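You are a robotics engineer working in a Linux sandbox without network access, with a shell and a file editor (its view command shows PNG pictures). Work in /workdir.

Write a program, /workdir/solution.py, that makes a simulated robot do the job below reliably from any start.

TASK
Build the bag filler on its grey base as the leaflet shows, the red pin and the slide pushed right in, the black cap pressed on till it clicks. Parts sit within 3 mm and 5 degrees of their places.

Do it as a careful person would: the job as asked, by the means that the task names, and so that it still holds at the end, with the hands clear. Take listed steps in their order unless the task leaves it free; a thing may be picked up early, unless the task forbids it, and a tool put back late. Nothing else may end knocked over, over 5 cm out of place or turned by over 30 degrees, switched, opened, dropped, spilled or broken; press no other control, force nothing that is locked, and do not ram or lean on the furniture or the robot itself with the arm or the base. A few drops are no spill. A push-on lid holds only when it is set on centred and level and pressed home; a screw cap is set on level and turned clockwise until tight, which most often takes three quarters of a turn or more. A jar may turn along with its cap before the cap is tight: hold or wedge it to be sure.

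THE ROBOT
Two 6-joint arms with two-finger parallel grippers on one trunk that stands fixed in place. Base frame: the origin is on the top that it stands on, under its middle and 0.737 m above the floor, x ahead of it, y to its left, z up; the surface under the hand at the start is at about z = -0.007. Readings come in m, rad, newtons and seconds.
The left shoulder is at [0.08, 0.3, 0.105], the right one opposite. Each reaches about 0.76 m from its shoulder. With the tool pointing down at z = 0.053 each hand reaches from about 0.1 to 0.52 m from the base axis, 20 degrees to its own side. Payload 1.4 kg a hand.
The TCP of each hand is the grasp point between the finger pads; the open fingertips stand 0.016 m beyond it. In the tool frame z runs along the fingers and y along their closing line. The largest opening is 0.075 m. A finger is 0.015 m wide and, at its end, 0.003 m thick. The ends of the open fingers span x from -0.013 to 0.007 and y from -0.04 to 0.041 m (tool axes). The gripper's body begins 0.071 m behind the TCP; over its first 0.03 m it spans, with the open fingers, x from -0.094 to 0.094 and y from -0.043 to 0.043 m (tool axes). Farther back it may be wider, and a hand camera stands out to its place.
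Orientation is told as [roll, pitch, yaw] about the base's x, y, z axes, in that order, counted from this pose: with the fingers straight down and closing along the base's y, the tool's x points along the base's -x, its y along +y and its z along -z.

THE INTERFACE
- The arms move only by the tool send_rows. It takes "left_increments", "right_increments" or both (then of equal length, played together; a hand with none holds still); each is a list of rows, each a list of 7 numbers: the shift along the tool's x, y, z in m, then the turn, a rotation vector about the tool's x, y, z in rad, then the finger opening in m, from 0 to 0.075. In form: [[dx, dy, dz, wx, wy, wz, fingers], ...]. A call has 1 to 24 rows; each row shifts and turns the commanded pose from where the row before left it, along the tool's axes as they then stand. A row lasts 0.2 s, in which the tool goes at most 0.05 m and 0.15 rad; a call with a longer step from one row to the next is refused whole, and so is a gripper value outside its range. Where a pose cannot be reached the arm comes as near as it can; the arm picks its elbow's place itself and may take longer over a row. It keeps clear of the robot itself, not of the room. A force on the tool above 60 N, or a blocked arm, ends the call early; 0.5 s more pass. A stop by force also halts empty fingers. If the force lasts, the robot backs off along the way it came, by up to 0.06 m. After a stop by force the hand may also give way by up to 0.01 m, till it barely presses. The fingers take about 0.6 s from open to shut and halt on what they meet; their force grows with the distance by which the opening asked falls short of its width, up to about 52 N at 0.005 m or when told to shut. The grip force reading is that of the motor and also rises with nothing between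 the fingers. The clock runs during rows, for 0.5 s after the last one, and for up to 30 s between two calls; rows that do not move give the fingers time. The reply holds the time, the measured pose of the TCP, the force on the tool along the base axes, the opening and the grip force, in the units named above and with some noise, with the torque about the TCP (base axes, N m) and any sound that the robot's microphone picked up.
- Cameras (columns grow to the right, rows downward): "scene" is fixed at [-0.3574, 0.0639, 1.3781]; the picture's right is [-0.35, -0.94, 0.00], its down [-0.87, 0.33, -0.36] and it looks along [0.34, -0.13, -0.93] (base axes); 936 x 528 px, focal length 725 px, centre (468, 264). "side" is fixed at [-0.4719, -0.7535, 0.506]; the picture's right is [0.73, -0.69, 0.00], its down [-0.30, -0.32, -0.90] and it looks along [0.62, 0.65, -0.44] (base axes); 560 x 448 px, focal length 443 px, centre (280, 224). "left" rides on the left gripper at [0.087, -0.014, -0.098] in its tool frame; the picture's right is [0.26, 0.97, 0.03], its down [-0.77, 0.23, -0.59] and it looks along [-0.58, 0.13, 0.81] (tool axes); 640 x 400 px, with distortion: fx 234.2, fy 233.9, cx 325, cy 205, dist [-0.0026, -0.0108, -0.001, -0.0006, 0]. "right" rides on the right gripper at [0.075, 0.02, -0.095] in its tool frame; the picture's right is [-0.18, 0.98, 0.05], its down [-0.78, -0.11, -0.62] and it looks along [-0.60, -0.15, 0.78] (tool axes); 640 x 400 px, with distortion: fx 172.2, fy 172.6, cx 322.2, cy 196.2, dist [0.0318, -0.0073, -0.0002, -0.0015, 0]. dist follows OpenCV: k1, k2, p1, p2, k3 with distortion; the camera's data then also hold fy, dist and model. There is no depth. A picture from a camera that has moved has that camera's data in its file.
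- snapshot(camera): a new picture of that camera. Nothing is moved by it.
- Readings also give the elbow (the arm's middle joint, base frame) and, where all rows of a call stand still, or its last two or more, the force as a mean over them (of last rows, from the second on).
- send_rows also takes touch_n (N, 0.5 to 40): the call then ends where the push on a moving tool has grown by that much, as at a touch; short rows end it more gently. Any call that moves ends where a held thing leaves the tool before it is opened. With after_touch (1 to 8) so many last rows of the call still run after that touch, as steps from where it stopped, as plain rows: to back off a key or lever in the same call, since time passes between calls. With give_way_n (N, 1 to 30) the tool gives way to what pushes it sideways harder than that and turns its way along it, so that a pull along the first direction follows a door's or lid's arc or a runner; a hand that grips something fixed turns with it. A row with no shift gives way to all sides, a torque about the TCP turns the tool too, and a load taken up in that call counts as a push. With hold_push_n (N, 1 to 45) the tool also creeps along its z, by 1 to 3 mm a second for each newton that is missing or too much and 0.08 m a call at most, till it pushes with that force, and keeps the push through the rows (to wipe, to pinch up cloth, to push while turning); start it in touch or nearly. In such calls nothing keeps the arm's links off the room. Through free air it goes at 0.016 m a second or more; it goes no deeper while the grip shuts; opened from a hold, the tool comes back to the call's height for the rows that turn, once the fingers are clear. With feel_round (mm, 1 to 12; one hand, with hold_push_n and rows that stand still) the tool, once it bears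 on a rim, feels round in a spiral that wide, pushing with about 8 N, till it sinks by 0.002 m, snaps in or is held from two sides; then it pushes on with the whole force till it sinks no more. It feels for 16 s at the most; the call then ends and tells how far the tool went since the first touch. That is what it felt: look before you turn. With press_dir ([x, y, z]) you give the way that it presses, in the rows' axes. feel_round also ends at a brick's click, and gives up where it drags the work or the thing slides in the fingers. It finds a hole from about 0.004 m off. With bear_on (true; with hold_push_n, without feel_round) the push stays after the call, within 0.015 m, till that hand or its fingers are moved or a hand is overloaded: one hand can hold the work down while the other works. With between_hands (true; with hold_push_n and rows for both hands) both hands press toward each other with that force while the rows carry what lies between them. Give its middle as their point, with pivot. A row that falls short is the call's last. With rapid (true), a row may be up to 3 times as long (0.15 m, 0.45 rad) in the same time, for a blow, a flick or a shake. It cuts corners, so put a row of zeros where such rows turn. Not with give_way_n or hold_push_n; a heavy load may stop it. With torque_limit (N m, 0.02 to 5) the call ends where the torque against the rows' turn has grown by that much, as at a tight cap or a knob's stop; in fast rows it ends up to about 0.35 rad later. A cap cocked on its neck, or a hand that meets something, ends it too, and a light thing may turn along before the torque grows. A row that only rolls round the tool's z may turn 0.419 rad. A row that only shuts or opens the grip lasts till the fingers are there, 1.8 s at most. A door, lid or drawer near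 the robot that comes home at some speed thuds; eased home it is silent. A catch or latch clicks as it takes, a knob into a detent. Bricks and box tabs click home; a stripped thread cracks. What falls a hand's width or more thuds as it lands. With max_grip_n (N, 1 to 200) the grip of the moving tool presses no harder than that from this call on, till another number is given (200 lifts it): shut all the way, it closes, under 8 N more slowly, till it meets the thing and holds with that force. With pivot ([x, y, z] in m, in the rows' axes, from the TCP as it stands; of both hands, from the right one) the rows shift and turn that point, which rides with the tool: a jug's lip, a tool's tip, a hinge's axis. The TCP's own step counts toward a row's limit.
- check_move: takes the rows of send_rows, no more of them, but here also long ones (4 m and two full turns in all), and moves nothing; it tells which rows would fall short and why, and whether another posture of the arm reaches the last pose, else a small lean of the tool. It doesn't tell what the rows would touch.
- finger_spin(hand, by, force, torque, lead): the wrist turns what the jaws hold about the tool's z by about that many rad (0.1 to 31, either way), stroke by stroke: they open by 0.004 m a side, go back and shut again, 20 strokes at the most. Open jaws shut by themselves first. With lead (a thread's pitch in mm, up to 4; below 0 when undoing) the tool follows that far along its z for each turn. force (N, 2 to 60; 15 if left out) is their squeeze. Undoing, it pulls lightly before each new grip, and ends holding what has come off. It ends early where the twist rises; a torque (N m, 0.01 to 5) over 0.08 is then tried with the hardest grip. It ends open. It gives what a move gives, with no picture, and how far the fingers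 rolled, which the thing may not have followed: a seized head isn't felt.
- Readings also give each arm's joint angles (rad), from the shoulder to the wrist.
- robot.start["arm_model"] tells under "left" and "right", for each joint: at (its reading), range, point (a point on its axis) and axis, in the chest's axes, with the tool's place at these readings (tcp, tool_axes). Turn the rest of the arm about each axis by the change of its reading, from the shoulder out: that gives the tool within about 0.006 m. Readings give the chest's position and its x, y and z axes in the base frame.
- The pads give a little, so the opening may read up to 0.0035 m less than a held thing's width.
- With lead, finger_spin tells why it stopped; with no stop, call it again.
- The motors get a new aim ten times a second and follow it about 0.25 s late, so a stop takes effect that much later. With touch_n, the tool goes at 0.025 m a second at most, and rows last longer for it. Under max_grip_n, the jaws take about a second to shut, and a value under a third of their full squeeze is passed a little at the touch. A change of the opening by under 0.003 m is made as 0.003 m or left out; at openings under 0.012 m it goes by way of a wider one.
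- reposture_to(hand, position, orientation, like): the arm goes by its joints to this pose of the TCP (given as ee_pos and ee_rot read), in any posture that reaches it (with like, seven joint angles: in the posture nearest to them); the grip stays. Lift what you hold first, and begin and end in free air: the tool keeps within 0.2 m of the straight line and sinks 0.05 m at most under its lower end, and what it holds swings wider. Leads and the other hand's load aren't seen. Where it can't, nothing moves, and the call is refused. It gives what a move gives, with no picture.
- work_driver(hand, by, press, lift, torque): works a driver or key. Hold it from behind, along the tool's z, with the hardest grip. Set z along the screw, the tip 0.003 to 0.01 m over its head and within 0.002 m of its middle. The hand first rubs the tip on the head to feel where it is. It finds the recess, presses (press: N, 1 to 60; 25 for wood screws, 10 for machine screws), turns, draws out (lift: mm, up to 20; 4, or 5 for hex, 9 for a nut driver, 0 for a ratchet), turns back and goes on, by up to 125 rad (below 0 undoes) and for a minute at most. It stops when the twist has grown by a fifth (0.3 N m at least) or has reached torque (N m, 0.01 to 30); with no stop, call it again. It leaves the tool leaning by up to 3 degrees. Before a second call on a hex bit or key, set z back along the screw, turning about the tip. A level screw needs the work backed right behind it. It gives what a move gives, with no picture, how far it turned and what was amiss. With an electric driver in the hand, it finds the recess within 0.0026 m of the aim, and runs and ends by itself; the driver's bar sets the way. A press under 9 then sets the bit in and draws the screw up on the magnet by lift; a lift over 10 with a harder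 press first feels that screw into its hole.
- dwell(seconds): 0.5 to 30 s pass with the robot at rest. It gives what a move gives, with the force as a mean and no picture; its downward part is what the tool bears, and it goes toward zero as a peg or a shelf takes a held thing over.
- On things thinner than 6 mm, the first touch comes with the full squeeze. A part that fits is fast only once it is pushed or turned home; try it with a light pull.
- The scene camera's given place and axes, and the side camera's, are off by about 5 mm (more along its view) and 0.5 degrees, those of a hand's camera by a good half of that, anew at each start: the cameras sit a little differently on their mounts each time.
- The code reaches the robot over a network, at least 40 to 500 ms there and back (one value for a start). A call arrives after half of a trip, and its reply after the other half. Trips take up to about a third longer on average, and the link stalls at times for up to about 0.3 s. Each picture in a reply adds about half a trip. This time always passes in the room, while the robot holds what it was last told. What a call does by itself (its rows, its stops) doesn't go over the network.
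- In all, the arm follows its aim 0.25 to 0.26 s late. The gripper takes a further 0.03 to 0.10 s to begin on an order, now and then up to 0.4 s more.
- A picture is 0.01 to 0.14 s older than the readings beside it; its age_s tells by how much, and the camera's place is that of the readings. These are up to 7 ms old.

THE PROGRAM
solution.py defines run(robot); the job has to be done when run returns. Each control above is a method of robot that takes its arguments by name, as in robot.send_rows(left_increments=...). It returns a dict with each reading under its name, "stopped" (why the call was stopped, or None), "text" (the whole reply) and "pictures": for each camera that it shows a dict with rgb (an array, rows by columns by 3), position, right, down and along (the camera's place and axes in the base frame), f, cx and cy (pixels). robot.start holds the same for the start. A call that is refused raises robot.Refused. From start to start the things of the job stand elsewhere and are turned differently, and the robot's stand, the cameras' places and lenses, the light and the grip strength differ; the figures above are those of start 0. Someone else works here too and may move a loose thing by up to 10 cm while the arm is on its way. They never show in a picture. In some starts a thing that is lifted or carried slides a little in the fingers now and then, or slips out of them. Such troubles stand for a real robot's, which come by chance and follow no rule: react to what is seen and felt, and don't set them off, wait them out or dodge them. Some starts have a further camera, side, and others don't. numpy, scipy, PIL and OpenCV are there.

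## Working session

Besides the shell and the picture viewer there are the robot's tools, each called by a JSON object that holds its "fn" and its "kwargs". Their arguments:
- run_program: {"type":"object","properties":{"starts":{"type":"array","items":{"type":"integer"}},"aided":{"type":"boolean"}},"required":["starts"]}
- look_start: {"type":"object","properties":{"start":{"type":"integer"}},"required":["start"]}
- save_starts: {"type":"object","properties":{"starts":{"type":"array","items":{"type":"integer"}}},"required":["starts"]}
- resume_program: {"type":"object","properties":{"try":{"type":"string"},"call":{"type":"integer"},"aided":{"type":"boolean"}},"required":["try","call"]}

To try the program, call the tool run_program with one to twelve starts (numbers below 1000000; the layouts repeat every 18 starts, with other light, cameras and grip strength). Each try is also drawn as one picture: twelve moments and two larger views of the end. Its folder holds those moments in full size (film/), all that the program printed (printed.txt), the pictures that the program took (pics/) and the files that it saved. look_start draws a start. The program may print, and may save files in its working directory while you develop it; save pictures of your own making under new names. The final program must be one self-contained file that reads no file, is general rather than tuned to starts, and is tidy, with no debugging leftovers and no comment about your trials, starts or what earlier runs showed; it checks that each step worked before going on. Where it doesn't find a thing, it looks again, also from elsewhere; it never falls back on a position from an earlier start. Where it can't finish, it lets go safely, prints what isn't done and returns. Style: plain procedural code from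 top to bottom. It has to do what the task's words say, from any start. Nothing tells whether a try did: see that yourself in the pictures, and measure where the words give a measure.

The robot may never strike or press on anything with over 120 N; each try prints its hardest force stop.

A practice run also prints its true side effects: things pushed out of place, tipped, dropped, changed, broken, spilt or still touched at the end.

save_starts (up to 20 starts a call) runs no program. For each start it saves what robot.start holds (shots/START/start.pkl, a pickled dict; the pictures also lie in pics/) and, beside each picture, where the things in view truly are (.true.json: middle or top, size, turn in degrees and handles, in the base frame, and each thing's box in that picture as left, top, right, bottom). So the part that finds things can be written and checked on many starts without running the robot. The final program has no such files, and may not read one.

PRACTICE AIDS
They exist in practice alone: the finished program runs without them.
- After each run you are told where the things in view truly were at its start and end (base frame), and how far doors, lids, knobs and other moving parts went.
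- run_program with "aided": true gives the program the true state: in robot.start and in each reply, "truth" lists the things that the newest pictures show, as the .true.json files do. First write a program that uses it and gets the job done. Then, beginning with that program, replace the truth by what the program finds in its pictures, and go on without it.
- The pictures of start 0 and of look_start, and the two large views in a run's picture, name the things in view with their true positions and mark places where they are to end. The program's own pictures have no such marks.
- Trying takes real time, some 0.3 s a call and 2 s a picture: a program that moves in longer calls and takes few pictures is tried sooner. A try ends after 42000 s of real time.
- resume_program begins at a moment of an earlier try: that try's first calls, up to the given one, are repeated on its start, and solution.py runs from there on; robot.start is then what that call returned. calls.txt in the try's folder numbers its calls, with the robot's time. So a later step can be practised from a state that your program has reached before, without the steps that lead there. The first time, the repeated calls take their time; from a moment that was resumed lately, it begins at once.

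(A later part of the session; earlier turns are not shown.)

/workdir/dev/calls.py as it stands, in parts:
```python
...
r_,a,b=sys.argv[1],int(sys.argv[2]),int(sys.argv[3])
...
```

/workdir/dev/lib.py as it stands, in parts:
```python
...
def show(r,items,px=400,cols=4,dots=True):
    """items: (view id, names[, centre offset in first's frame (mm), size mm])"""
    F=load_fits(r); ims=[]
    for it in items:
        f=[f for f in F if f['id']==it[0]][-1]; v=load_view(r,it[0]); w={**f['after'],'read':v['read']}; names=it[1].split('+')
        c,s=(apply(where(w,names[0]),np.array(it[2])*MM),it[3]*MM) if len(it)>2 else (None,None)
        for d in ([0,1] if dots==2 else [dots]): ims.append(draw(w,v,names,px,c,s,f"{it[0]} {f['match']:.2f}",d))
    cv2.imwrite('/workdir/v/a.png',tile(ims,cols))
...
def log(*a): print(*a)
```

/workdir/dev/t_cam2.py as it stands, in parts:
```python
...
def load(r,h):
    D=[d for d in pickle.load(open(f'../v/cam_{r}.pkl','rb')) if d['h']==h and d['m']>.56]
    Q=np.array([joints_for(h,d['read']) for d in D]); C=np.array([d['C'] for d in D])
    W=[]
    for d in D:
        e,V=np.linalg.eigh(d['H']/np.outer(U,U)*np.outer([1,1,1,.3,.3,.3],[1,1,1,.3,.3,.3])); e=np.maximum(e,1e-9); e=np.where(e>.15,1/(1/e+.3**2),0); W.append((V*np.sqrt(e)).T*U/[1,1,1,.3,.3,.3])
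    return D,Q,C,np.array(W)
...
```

View /workdir/runs/023_start0/film.png

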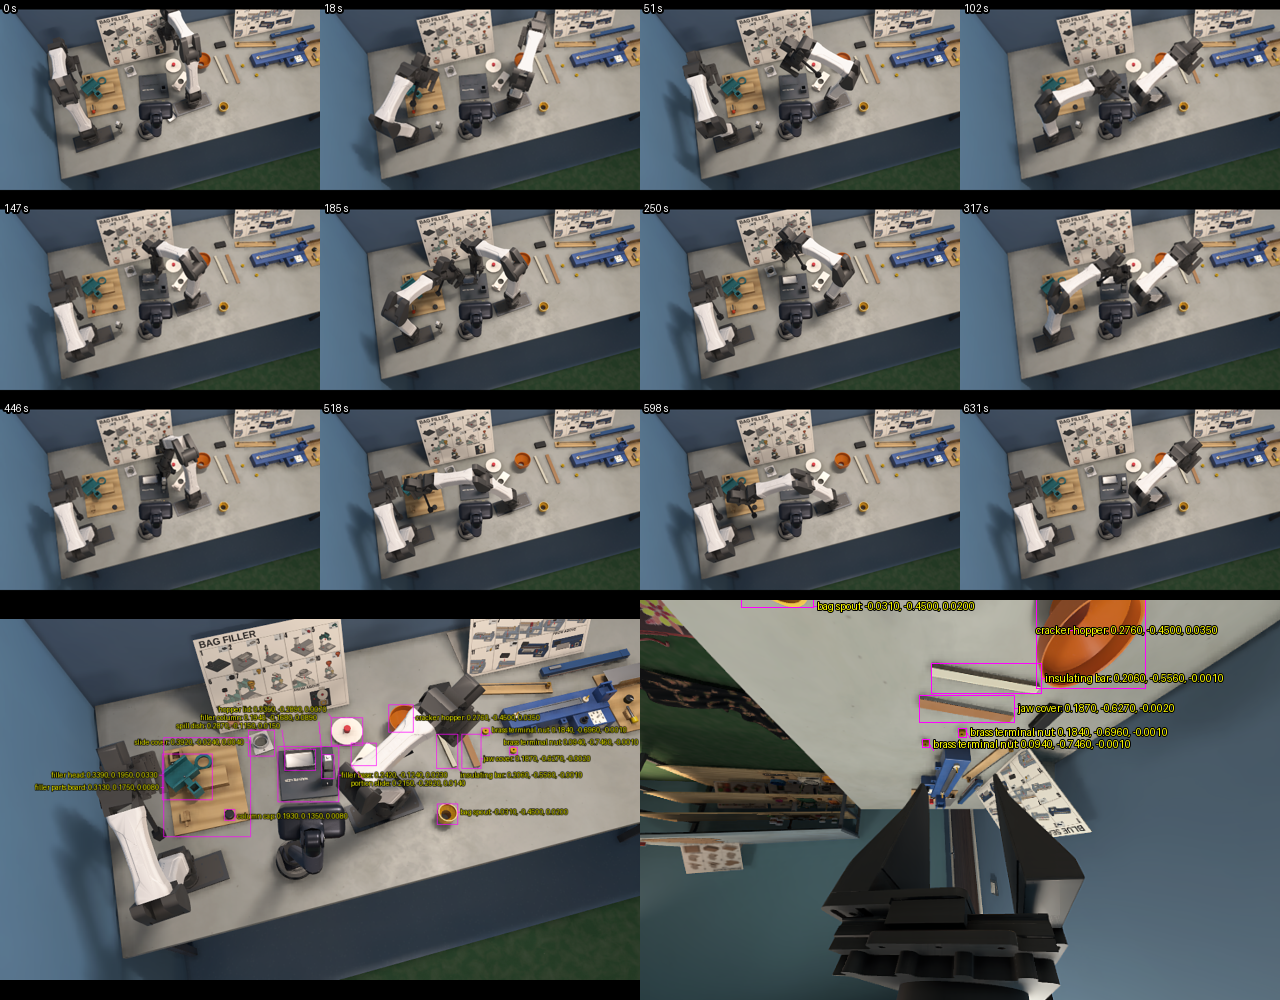

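```bash
cd /workdir/runs; awk '/checkpoint dish/,/checkpoint column/' 023_start4/log.txt | tail -n 14 | cut -c1-170; grep -v " see " 023_start4/log.txt | awk '/checkpoint column/,0' | cut -c1-130 | grep -v -E " (touch|drag|erect|relax) " | head -150
```

```text
[72]  see r72 base 72 72 72 moved [-0.0 -0.1 0.0 -0.0 0.0 0.0] err [-0.0 0.4 -2.8] yaw 0.3 tilt 0.3/0
[72]  see r72,l70 dish 69/69 69/69 61/69 62/69 moved [0.4 0.2 -0.3 0.0 -0.2 0.1] err [-1.2 0.6 -3.5] yaw -0.8 tilt 0.4/1
[74]  hover [2.1 0.5 10.6 2.5 -2.7 0.2]
[75]  touch [2.6 3.4 4.1 3.4 -2.8 0.0]
[76]  drag  [0.2 -0.5 3.7 3.2 -2.8 0.1]
[77]  erect [-0.2 -0.8 0.8 -0.2 0.3 0.1]
[78]  push  [0.5 -0.6 0.9 0.2 0.0 -0.1] [4.3, -0.7, 2.2]
[79]  relax [0.6 -0.8 0.7 0.2 -0.1 -0.1]
[84]  see l83 base 74 74 74 moved [0.0 0.1 0.0 0.0 -0.0 0.0] err [0.0 0.5 -2.8] yaw 0.4 tilt 0.3/0
[84]  see r84 base 77 78 77 moved [-0.0 -0.1 0.0 -0.0 0.0 -0.0] err [0.0 0.3 -2.8] yaw 0.4 tilt 0.3/0
[84]  see l83,r84 dish 83/71 84/71 83/71 moved [0.4 0.7 0.3 -0.3 -1.2 0.4] err [-0.3 1.2 -2.3] yaw -0.2 tilt 1.4/0
[84] let go True [-0.3 -0.7 0.8 1.2 -0.4 0.4] 0.41340129216698057
[84] let go True [-0.3 -0.7 0.8 1.2 -0.4 0.4] 0.41340129216698057
[84] == checkpoint column 316s
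[84] == checkpoint column 316s
[89]  hole True
[89] column left cost 2.2 spots 0 [84.8 -0.0 109.1] [0.0 -0.6 -0.8] [1.0 0.0 0.0]
[111]  hover [-3.2 2.6 53.4 4.3 4.3 -0.2]
[115]  push  [-1.2 1.0 20.4 0.8 0.0 1.3] [1.7, 0.4, 5.2]
[116]  push  [-0.9 1.2 7.2 0.6 -0.1 1.3] [3.3, 2.6, 8.9]
[117]  push  [-1.1 0.6 0.5 0.4 0.0 1.3] [4.7, 1.0, 7.1]
[123] let go True [-0.5 -0.2 0.7 -0.3 -0.0 1.4] 0.34915958180501555
[123] let go True [-0.5 -0.2 0.7 -0.3 -0.0 1.4] 0.34915958180501555
[123] == checkpoint pin 421s
[126] pin left cost 1.9 spots 0 [5.1 0.0 4.8] [-0.0 0.8 0.5] [-1.0 -0.0 -0.0]
[141] pin left cost 2.0 spots 0 [5.1 0.0 4.8] [-0.0 0.8 0.5] [-1.0 -0.0 -0.0]
[155] pin left cost 2.2 spots 0 [2.5 0.0 6.4] [-0.0 0.8 0.5] [-1.0 -0.0 -0.0]
[173]  hover [0.8 -41.7 -0.5 0.2 0.2 -0.1]
[175]  push  [-1.1 -3.5 -0.4 1.1 0.6 -0.1] [1.4, 1.5, 0.3]
[181] let go True [-1.0 -5.8 -1.5 2.9 0.7 -0.3] 2.924232884738649
[181] let go True [-1.0 -5.8 -1.5 2.9 0.7 -0.3] 2.924232884738649
[186]  press left 0.645099225502364 [-0.3 -0.3 0.9] [-10.2 1.4 -1.3 -0.1 0.1 0.0]
[187]     0 [-1.1 -3.3 -1.5 -0.3 -0.1 -0.1] [-1.5, 4.8, -2.2]
[188]     2.0 [-1.0 -2.7 -0.8 -0.3 0.2 0.0] [-3.1, 1.3, -1.7]
[192] pressed [-0.0 -2.9 -0.9 -0.3 -0.0 -0.0] 1.4635681544103578
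[192] no press 0.6263403097462064
[194] pressed [-0.5 -2.7 -1.1 -0.1 -0.0 -0.3] 1.3607219330168083
[194] no press 0.6358723298860545
[196] pressed [-0.7 -2.6 -1.2 0.1 -0.0 -0.3] 1.324273550900229
[196] no press 0.6336752677820119
[198] pressed [-0.8 -2.6 -1.2 -0.2 -0.0 -0.1] 1.304761872789743
[198] pin left cost 3.6 spots 0 [2.5 0.0 6.4] [-0.0 0.8 0.5] [-1.0 -0.0 -0.0]
[213]  hover [0.3 -43.0 0.5 0.1 -0.0 0.0]
[215]  push  [-1.4 -2.1 -0.2 1.0 1.0 -0.2] [0.4, 0.9, -0.1]
[221] let go True [-1.8 -3.4 -1.1 2.6 1.2 -1.6] 1.7352142447853454
[221] let go True [-1.8 -3.4 -1.1 2.6 1.2 -1.6] 1.7352142447853454
[227]  press left 0.6240554882095272 [-0.3 -0.3 0.9] [-8.3 2.0 -0.1 -0.1 -0.0 0.4]
[228]     0 [-1.4 0.3 -0.6 0.4 0.2 0.3] [-1.5, -0.6, 1.5]
[229]     2.0 [-0.8 -1.2 0.1 0.1 0.2 -0.1] [-2.8, 0.3, -0.2]
[233] pressed [-0.6 -0.6 -0.7 0.3 -0.0 -1.2] 0.3141848154691493
[233] == checkpoint head 679s
[236] head left cost 5.4 spots 1 [6.7 0.0 55.5] [0.1 0.0 -1.0] [0.0 1.0 0.0]
[247] set down
[261] head left cost 1.6 spots 0 [25.2 -0.0 64.6] [-0.0 0.4 -0.9] [-1.0 -0.0 0.0]
[282]  hover [-0.3 0.0 56.3 -4.4 -4.0 -0.0]
[286]  push  [0.1 1.8 10.3 -0.1 0.0 -0.2] [2.5, 1.5, -2.6]
[287]  push  [0.2 1.9 1.1 0.0 0.0 -0.1] [3.6, 1.9, 1.0]
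[288]  push  [0.6 1.1 0.7 0.4 -0.0 0.1] [1.0, 0.8, 1.9]
[294] let go True [-0.2 0.2 0.5 -0.0 0.5 0.2] 0.134011073986986
[294] let go True [-0.2 0.2 0.5 -0.0 0.5 0.2] 0.134011073986986
[294] == checkpoint cap 826s
[298] cap left cost 1.2 spots 0 [4.9 0.0 19.0] [0.4 0.0 -0.9] [0.0 1.0 0.0]
[318]  hover [-2.4 2.7 14.2 -4.1 -4.3 0.0]
[322]  push  [-1.0 0.1 3.8 0.7 0.3 0.0] [3.5, 1.3, 5.4]
[323]  push  [0.2 0.1 3.4 0.8 0.3 -0.1] [2.2, 0.0, 4.3]
[324]  push  [0.2 -0.3 3.0 0.8 0.4 -0.1] [2.1, 1.1, 7.1]
[325]  push  [0.2 -0.4 1.8 0.1 0.1 -0.0] [1.0, 1.1, 11.8]
[331] let go True [0.1 0.0 2.8 -0.9 -0.7 -0.3] 1.4216796497333348
[331] let go True [0.1 0.0 2.8 -0.9 -0.7 -0.3] 1.4216796497333348
[336]  press left 4.79780616987423 [0.2 0.0 1.0] [0.3 -0.0 7.4 -0.1 0.2 -0.0]
[337]     0 [1.7 -0.5 3.9 0.6 -0.9 0.0] [3.6, 0.9, 3.9]
[338]     8.0 [2.4 -0.7 2.5 0.7 -0.8 -0.1] [-0.2, 0.2, 8.9]
[339]     16.0 [2.5 0.3 1.5 0.5 -0.9 0.0] [1.5, 0.9, 17.6]
[340]     send_rows {} heard: snap
[340]     24.0 [2.6 -0.4 -1.3 0.4 -0.4 -0.1] [-1.7, -0.1, 20.8]
[344] pressed [-0.2 0.4 1.6 -0.1 -0.5 -0.0] 0.8171875747357737
[344] == checkpoint spout 953s
[347] spout left cost 0.4 spots 0 [12.7 -0.0 52.2] [-0.3 -0.0 -1.0] [0.0 -1.0 0.0]
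[366]  hover [-0.5 2.2 38.5 2.3 2.0 0.1]
[370]  push  [-0.3 -0.0 -0.2 0.4 0.4 -0.0] [1.2, 0.7, 1.6]
[376] let go True [0.3 -0.3 0.2 0.5 0.5 -0.1] 0.20131990330822278
[376] let go True [0.3 -0.3 0.2 0.5 0.5 -0.1] 0.20131990330822278
[376] == checkpoint slide 1044s
[379] slide left cost 5.0 spots 1 [0.0 -51.0 41.0] [0.0 0.0 -1.0] [0.0 -1.0 0.0]
[390] set down
[402] slide left cost 1.8 spots 0 [-33.2 -0.0 58.9] [-0.0 0.4 -0.9] [-1.0 -0.0 0.0]
[419]  hover [-2.3 -5.4 26.8 -0.1 3.8 -0.1]
[423]  push  [-0.6 -5.0 0.9 0.2 0.4 0.2] [1.2, 1.3, 3.6]
[429] let go True [-0.5 -6.3 0.4 0.4 0.7 0.2] 2.4879755748817316
[429] let go True [-0.5 -6.3 0.4 0.4 0.7 0.2] 2.4879755748817316
[435]  press left 0.6903442259596546 [-0.3 -0.1 0.9] [-11.1 1.6 1.6 -0.3 -0.3 -0.1]
[436]     0 [-1.2 -2.3 0.8 0.2 -0.2 -0.5] [-1.6, 1.5, 0.5]
[437]     3.0 [0.1 -1.0 1.0 0.4 -0.6 -0.3] [-2.0, -1.1, -1.3]
[441] pressed [0.4 -0.3 0.6 0.1 0.6 -0.4] 0.28554872098639217
[441] == checkpoint cover 1202s
[444] cover left cost 4.5 spots 1 [-0.0 -0.0 25.5] [0.0 0.0 -1.0] [0.2 -1.0 0.0]
[455] set down
[468] cover left cost 1.1 spots 0 [7.1 0.0 24.0] [0.1 -0.4 -0.9] [0.9 0.3 0.0]
[486]  hover [-0.1 1.4 15.6 0.3 -0.1 0.1]
[488]  push  [1.5 -1.8 2.9 -0.2 -0.0 0.2] [3.8, 0.8, 1.3]
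[489]  push  [0.3 -1.8 1.7 0.3 0.3 -0.0] [3.2, -0.8, 5.4]
[490]  push  [0.2 -1.6 1.3 0.1 0.1 -0.2] [1.2, -0.3, 8.5]
[491]  push  [0.5 -2.6 0.4 0.2 0.4 -0.3] [2.2, -0.8, 12.2]
[497] let go True [0.3 -1.7 2.4 0.5 1.0 -0.2] 1.2088862019523534
[499] let go True [0.9 -1.8 2.6 0.4 0.9 -0.4] 1.3200485333515208
[501] cover left cost 1.3 spots 0 [7.1 -0.0 24.0] [-0.0 0.4 -0.9] [-1.0 -0.0 0.0]
[517]  hover [-0.4 0.4 15.8 0.1 0.0 -0.0]
[519]  push  [-0.4 -1.9 3.5 -0.3 0.1 0.2] [3.9, -1.1, 1.9]
[520]  push  [0.3 -0.9 2.3 0.4 0.5 0.2] [2.3, 0.3, 3.4]
[521]  push  [-0.3 -1.2 1.4 0.1 0.4 0.2] [1.0, -0.4, 6.4]
[522]  push  [-0.3 -1.7 0.5 0.1 0.7 -0.0] [1.1, 0.5, 11.0]
[528] let go True [0.2 -1.5 2.6 0.7 0.1 -0.6] 1.2944705383974142
[530] let go True [-1.0 -1.9 3.4 0.3 -0.1 -0.5] 1.6860317055894247
[532] == checkpoint hopper 1482s
[535] hopper left cost 0.9 spots 0 [40.3 -46.6 72.5] [0.0 -0.5 -0.8] [1.0 0.0 0.0]
[555]  hover [-0.8 1.5 22.3 2.0 2.0 -0.2]
[559]  push  [-0.0 -0.8 0.8 0.6 0.2 0.2] [-1.7, 0.4, 0.0]
[565] let go True [0.1 0.1 0.4 -0.8 -0.6 0.3] 0.2625019240424064
[565] let go True [0.1 0.1 0.4 -0.8 -0.6 0.3] 0.2625019240424064
[565] == checkpoint lid 1577s
[568] lid left cost 2.0 spots 0 [14.1 0.0 24.9] [0.6 0.0 -0.8] [0.0 1.0 0.0]
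[588]  hover [-1.0 2.5 11.1 1.5 1.3 -0.1]
[592]  push  [-0.1 -0.1 -0.4 0.2 0.3 -0.2] [1.5, 0.2, 3.2]
[598] let go True [-0.0 -0.0 -0.4 0.5 0.3 -0.1] 0.1780066314273701
[598] let go True [-0.0 -0.0 -0.4 0.5 0.3 -0.1] 0.1780066314273701
[600] still pin [-1.3 -0.5 -1.3 -0.8 -0.0 -0.8] 0.6536383997430263
[602] still slide [0.0 -0.6 0.1 0.8 0.6 -0.3] 0.35946633460915206
[604] == checkpoint end 1694s
[604] end 1694s 185 pics
```

```bash
cd /workdir/dev; cat > moves.py <<'EOF'
"""true moves of things other than the part being worked on"""
import sys,pickle,glob,re,numpy as np
TRUE={'base':'filler base','dish':'spill dish','column':'filler column','pin':'red locking pin','head':'filler head','cap':'column cap','spout':'bag spout','slide':'portion slide','cover':'slide cover','hopper':'cracker hopper','lid':'hopper lid','board':'filler parts board','leaflet':'filler leaflet'}
N={v:k for k,v in TRUE.items()}; ORD=list(TRUE)[1:11]
for d in sorted(sum([glob.glob(f'/workdir/runs/{r}') for r in sys.argv[1:]],[])):
    L=pickle.load(open(d+'/log.pkl','rb')); cps=sorted((int(m[1]),m[2]) for m in (re.search(r'cp_(\d+)_(\w+)',f) for f in glob.glob(d+'/cp_*'))); last={}; out=[]
    for n,name,kw,rep in L:
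        if name!='snapshot' or not rep.get('truth'): continue
        ts=rep['truth']['things'] if isinstance(rep['truth'],dict) else rep['truth']; cur=([c for k,c in cps if k<n] or ['survey'])[-1]; T={N.get(t['name'],t['name']):t for t in ts}
        for k,t in T.items():
            p=np.r_[np.array(t['centre'])*1e3,t['yaw']]; built=k in ORD and cur in ORD and ORD.index(k)<ORD.index(cur)
            if built:
                if 'base' not in T: continue
                b=T['base']; a=np.radians(b['yaw']); p=p-np.r_[np.array(b['centre'])*1e3,b['yaw']]; p[:2]=p[:2]@np.array([[np.cos(a),-np.sin(a)],[np.sin(a),np.cos(a)]])
            key=(k,built)
            if key in last and k!=cur:
                e=p-last[key][0]; e[3]=(e[3]+180)%360-180
                if np.abs(e[:3]).max()>2.6 or (abs(e[3])>2.5 and k not in('pin','cap','lid','spout','hopper')): out.append(f'{last[key][1]}-{n}({cur}) {k} {e.round().astype(int).tolist()}'.replace(', ',','))
                else: p=last[key][0]
            last[key]=(p,n)
    print(d.split('/')[-1],'; '.join(out))
EOF
python3 moves.py '023*'; cd ../runs; sed -n '/^\[126\]/,/^\[158\]/p' 023_start4/log.txt | cut -c1-150;  sed -n '/^\[48[0-9]\]/,/^\[532\]/p' 023_start4/log.txt | grep -E "see.* cover|let go"| cut -c1-170; cat ../dev/calls.py
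```

```text
023_start0 15-17(survey) brass terminal nut [-90,-50,0,-103]; 20-33(survey) brass terminal nut [90,50,0,103]; 114-116(column) brass terminal nut [-90,-50,0,-103]; 119-133(column) brass terminal nut [90,50,0,103]; 135-137(pin) brass terminal nut [-90,-50,0,-103]; 144-148(pin) cap [-1,4,0,0]
023_start1 25-27(survey) brass terminal nut [-130,-26,0,-52]; 35-47(dish) brass terminal nut [130,26,0,52]; 72-73(column) brass terminal nut [-130,-26,0,-52]; 73-75(column) brass terminal nut [130,26,0,52]; 75-77(column) brass terminal nut [-130,-26,0,-52]; 77-81(column) brass terminal nut [130,26,0,52]; 88-90(column) brass terminal nut [-130,-26,0,-52]; 93-117(pin) brass terminal nut [130,26,0,52]
023_start12 10-12(survey) brass terminal nut [-79,-60,0,35]; 15-17(survey) brass terminal nut [79,60,0,-35]; 49-53(dish) brass terminal nut [-79,-60,0,35]; 123-129(pin) brass terminal nut [79,60,0,-35]; 228-243(head) brass terminal nut [-79,-60,0,35]; 243-245(head) brass terminal nut [79,60,0,-35]; 363-367(slide) brass terminal nut [-79,-60,0,35]; 375-379(slide) brass terminal nut [79,60,0,-35]; 432-436(cover) brass terminal nut [-79,-60,0,35]; 444-447(cover) brass terminal nut [79,60,0,-35]; 510-538(lid) brass terminal nut [-79,-60,0,35]
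023_start2 7-8(survey) brass terminal nut [-55,1,0,-59]; 15-17(survey) brass terminal nut [55,-1,0,59]; 20-22(survey) brass terminal nut [-55,1,0,-59]; 35-38(survey) base [-63,10,0,1]; 38-40(survey) base [-10,1,0,0]; 149-164(head) brass terminal nut [55,-1,0,59]; 170-172(head) brass terminal nut [-55,1,0,-59]; 274-291(slide) brass terminal nut [55,-1,0,59]; 301-326(slide) brass terminal nut [-55,1,0,-59]; 326-372(hopper) brass terminal nut [55,-1,0,59]; 372-376(hopper) brass terminal nut [-55,1,0,-59]; 378-383(hopper) brass terminal nut [55,-1,0,59]
023_start4 5-7(survey) brass terminal nut [94,56,0,-55]; 15-17(survey) brass terminal nut [-94,-56,0,55]; 25-27(survey) brass terminal nut [94,56,0,-55]; 185-192(pin) base [11,-2,0,-1]; 225-233(pin) dish [5,-13,26,17]; 234-236(head) dish [-12,8,-22,-10]
023_start7 5-7(survey) brass terminal nut [-153,9,0,19]; 15-17(survey) brass terminal nut [153,-9,0,-19]; 18-20(survey) brass terminal nut [-153,9,0,19]; 20-22(survey) brass terminal nut [153,-9,0,-19]; 59-61(dish) brass terminal nut [-153,9,0,19]; 91-93(column) brass terminal nut [153,-9,0,-19]; 131-143(pin) base [5,1,0,1]; 315-330(cover) brass terminal nut [-153,9,0,19]; 337-339(cover) brass terminal nut [153,-9,0,-19]; 455-459(hopper) brass terminal nut [-153,9,0,19]; 465-467(hopper) brass terminal nut [153,-9,0,-19]
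[126]  see l126 pin 70 70 moved [2.0 -0.3 -0.6 -0.0 0.1 0.1] err [4.2 4.2 -4.1] yaw -0.2 tilt 89.8/90
[126] pin left cost 1.9 spots 0 [5.1 0.0 4.8] [-0.0 0.8 0.5] [-1.0 -0.0 -0.0]
[130]  see l130 pin 68 68 moved [-0.2 -0.2 0.3 0.0 0.0 0.1] err [4.0 4.0 -3.8] yaw -0.1 tilt 89.8/90
[132]  see l132 pin 69 72 moved [0.9 -0.2 -0.1 -0.0 -0.1 -0.1] err [4.9 3.8 -3.9] yaw -0.2 tilt 89.8/90
[141]  see l141 pin 66 66 moved [-0.3 -0.1 -0.2 0.0 0.0 -0.3] err [4.6 3.5 -4.1] yaw 1.5 tilt 89.8/90
[141] pin left cost 2.0 spots 0 [5.1 0.0 4.8] [-0.0 0.8 0.5] [-1.0 -0.0 -0.0]
[144]  see l144 pin 71 72 moved [0.3 -0.0 0.0 -0.0 -0.1 -0.1] err [4.9 3.5 -4.1] yaw 1.4 tilt 89.7/90
[146]  see l146 pin 71 74 moved [0.2 -0.1 0.1 0.0 -0.0 -0.2] err [5.0 3.2 -4.0] yaw 1.2 tilt 89.7/90
[155]  see l155 pin 70 73 moved [0.0 0.3 -0.2 0.0 0.0 -0.3] err [5.1 2.4 -4.2] yaw 0.9 tilt 89.7/90
[155] pin left cost 2.2 spots 0 [2.5 0.0 6.4] [-0.0 0.8 0.5] [-1.0 -0.0 -0.0]
[158]  see l158 pin 69 70 moved [-0.1 0.2 -0.0 0.0 0.0 0.0] err [5.0 2.6 -4.2] yaw 1.0 tilt 89.8/90
[484]  see r484,l482 cover 67/60 67/60 58/26 61/28 moved [-0.3 0.1 0.1 -0.2 0.5 0.1] err [0.9 -0.2 -1.3] yaw 0.0 tilt 0.3/0
[497]  see l496,r497 cover 66/64 66/64 65/64 moved [0.4 -0.5 0.7 0.4 -0.0 0.1] err [-0.3 1.2 -0.6] yaw 0.3 tilt 1.8/1
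[497] let go True [0.3 -1.7 2.4 0.5 1.0 -0.2] 1.2088862019523534
[499]  see l499 cover 64 64 61 moved [-0.1 -0.7 0.2 -0.1 0.1 -0.2] err [-0.6 0.6 -0.4] yaw 0.1 tilt 1.6/1
[499] let go True [0.9 -1.8 2.6 0.4 0.9 -0.4] 1.3200485333515208
[501]  see r501 cover 71 71 70 moved [0.9 -0.4 -0.3 0.1 0.5 0.2] err [0.4 0.1 -0.7] yaw 0.2 tilt 1.6/1
[505]  see l505 cover 59 60 moved [-0.1 0.3 -0.2 -0.3 -0.3 -0.1] err [0.3 0.4 -0.9] yaw 0.1 tilt 1.4/1
[507]  see l507 cover 64 64 moved [-0.0 0.2 -0.1 -0.1 -0.3 -0.1] err [0.2 0.6 -0.9] yaw 0.0 tilt 1.4/1
[511]  see l511 cover 65 65 65 27 moved [0.3 -0.3 -0.1 -0.4 0.1 0.2] err [0.1 -0.2 -0.8] yaw -0.7 tilt 1.3/1
[515]  see r515,l513 cover 68/63 69/64 49/20 43/23 moved [0.3 0.0 -0.1 -0.1 0.1 0.2] err [0.1 0.6 -0.6] yaw -0.5 tilt 0.6/1
[528]  see l527,r528 cover 65/67 65/68 61/66 moved [-0.1 -0.4 0.0 -0.8 0.0 -0.6] err [1.2 1.7 -0.5] yaw -0.0 tilt 1.2/1
[528] let go True [0.2 -1.5 2.6 0.7 0.1 -0.6] 1.2944705383974142
[530]  see l530 cover 69 67 59 moved [-0.3 1.2 0.8 -0.1 0.4 0.1] err [0.2 2.3 0.2] yaw 0.3 tilt 0.8/1
[530] let go True [-1.0 -1.9 3.4 0.3 -0.1 -0.5] 1.6860317055894247
from lib import *
r_,a,b=sys.argv[1],int(sys.argv[2]),int(sys.argv[3])
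np.set_printoptions(formatter={'float':lambda x:f'{x:.1f}'})
for n,name,kw,r in pickle.load(open(run_dir(r_)+'/log.pkl','rb')):
    if a<=n<=b:
        if name=='snapshot': print(n,'snap',kw['camera']); continue
        h='left' if 'left_increments' in kw else 'right'; rows=np.array(kw[h+'_increments'])
        print(n,h[0],len(rows),'jaw %.1f>%.1f'%(rows[-1,6]*1e3,r[h+'_opening']*1e3),np.array(r[h+'_ee_pos'])*1e3,np.degrees(r[h+'_ee_rot']),'F',np.array(r[h+'_wrist_force']),'j',np.degrees(joints_for(h,read_pose(r,h))).round().astype(int),r['stopped'] or '')
```

```bash
cd /workdir/dev; sed -i 's/joints_for(h,read_pose/joints_for(ROOT[h],read_pose/' calls.py; sed -i "s/for t in ts}/for t in ts if sum(u['name']==t['name'] for u in ts)==1 and 'nut' not in t['name']}/" moves.py; export OMP_NUM_THREADS=1 OPENBLAS_NUM_THREADS=1; python3 calls.py 023_start4 131 139;  python3 calls.py 023_start4 186 192; python3 calls.py 023_start4 227 236; cat > t.py <<'EOF'
from lib import *
show('023_start4',[(185,'base+dish+pin',(-20,0,30),170),(192,'base+dish+pin',(-20,0,30),170),(233,'base+dish+pin',(-20,0,30),220),(132,'pin',(0,0,20),110),(497,'cover+head',(0,0,0),120),(499,'cover+head',(0,0,0),120),(528,'cover+head',(0,0,0),120),(530,'cover+head',(0,0,0),120)],450,4,1)
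EOF
python3 t.py
```

```text
131 l 10 jaw 31.0>30.7 [253.6 661.0 48.5] [2.7 -31.6 -3.9] F [-0.1 1.0 1.2] j [ 68  23   5  48 -29  68] 
132 snap left
133 l 10 jaw 31.0>30.7 [263.6 661.1 25.3] [2.0 -31.9 -3.4] F [-0.1 1.5 -0.1] j [ 67  25   7  43 -29  66] 
134 l 9 jaw 31.0>30.7 [265.5 659.7 29.5] [2.2 -31.4 -3.3] F [-0.2 -1.2 -0.2] j [ 66  25   7  44 -28  65] 
135 l 1 jaw 0.0>23.7 [265.5 660.2 29.5] [2.3 -31.3 -3.3] F [0.2 -1.1 -0.9] j [ 66  25   7  44 -28  65] 
136 l 2 jaw 0.0>23.7 [265.5 660.2 29.5] [2.3 -31.3 -3.3] F [0.1 -0.1 0.5] j [ 66  25   7  44 -28  65] 
137 l 1 jaw 31.0>30.7 [266.4 660.0 29.3] [2.5 -31.4 -3.5] F [-0.6 0.9 0.3] j [ 66  25   7  43 -28  65] 
138 l 11 jaw 31.0>30.7 [244.7 658.4 66.1] [2.4 -31.4 -3.4] F [0.2 -1.4 -1.6] j [ 69  21   4  52 -29  68] 
139 snap scene
186 l 9 jaw 0.0>0.0 [323.4 390.6 27.7] [-63.0 -21.0 66.3] F [-0.3 1.2 -0.9] j [ 51  -3  69 -20 -55 -26] 
187 l 12 jaw 0.0>0.0 [332.6 385.6 27.3] [-63.3 -20.9 66.2] F [-1.5 4.8 -2.2] j [ 48  -2  70 -24 -53 -29] 
188 l 6 jaw 0.0>0.0 [332.7 386.2 28.1] [-63.1 -20.8 66.3] F [-3.1 1.3 -1.7] j [ 48  -2  69 -23 -53 -29] 
189 l 6 jaw 0.0>0.0 [332.5 386.4 27.7] [-63.0 -20.6 66.3] F [-2.3 -0.3 0.2] j [ 48  -2  69 -23 -53 -29] 
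190 l 10 jaw 0.0>0.0 [308.7 390.7 34.2] [-63.3 -21.4 66.3] F [0.0 -1.6 -0.7] j [ 54  -7  70 -13 -57 -21] 
191 l 16 jaw 75.0>74.9 [317.0 332.7 76.6] [-35.6 -44.4 106.0] F [0.2 0.1 -3.5] j [-17 -21  52  41  53 -99] 
192 snap left
227 l 9 jaw 0.0>0.0 [338.5 389.4 29.1] [-59.4 -31.2 62.0] F [-1.1 -1.2 1.7] j [ 45  -5  69 -23 -49 -22] 
228 l 12 jaw 0.0>0.0 [345.5 387.5 28.6] [-59.0 -31.5 61.6] F [-1.5 -0.6 1.5] j [ 44  -4  69 -25 -47 -23] 
229 l 6 jaw 0.0>0.0 [346.1 386.0 29.2] [-59.2 -31.2 61.3] F [-2.8 0.3 -0.2] j [ 43  -4  69 -24 -47 -23] 
230 l 6 jaw 0.0>0.0 [345.9 386.4 28.1] [-59.1 -31.0 61.5] F [-1.7 0.7 2.0] j [ 43  -4  69 -25 -47 -23] 
231 l 10 jaw 0.0>0.0 [322.1 389.8 34.8] [-59.1 -31.4 61.5] F [-0.7 -1.9 -0.2] j [ 49 -10  70 -16 -51 -17] 
232 l 15 jaw 75.0>74.9 [333.6 341.2 100.3] [-45.6 -41.6 113.5] F [1.3 4.4 2.1] j [-14 -25  53  34  54 -95] 
233 snap left
234 snap scene
235 l 14 jaw 75.0>74.9 [394.2 530.8 99.5] [-12.6 10.8 121.0] F [-0.2 -0.2 -0.4] j [ 46  22  -2  61 -14 -77] 
236 snap left
```

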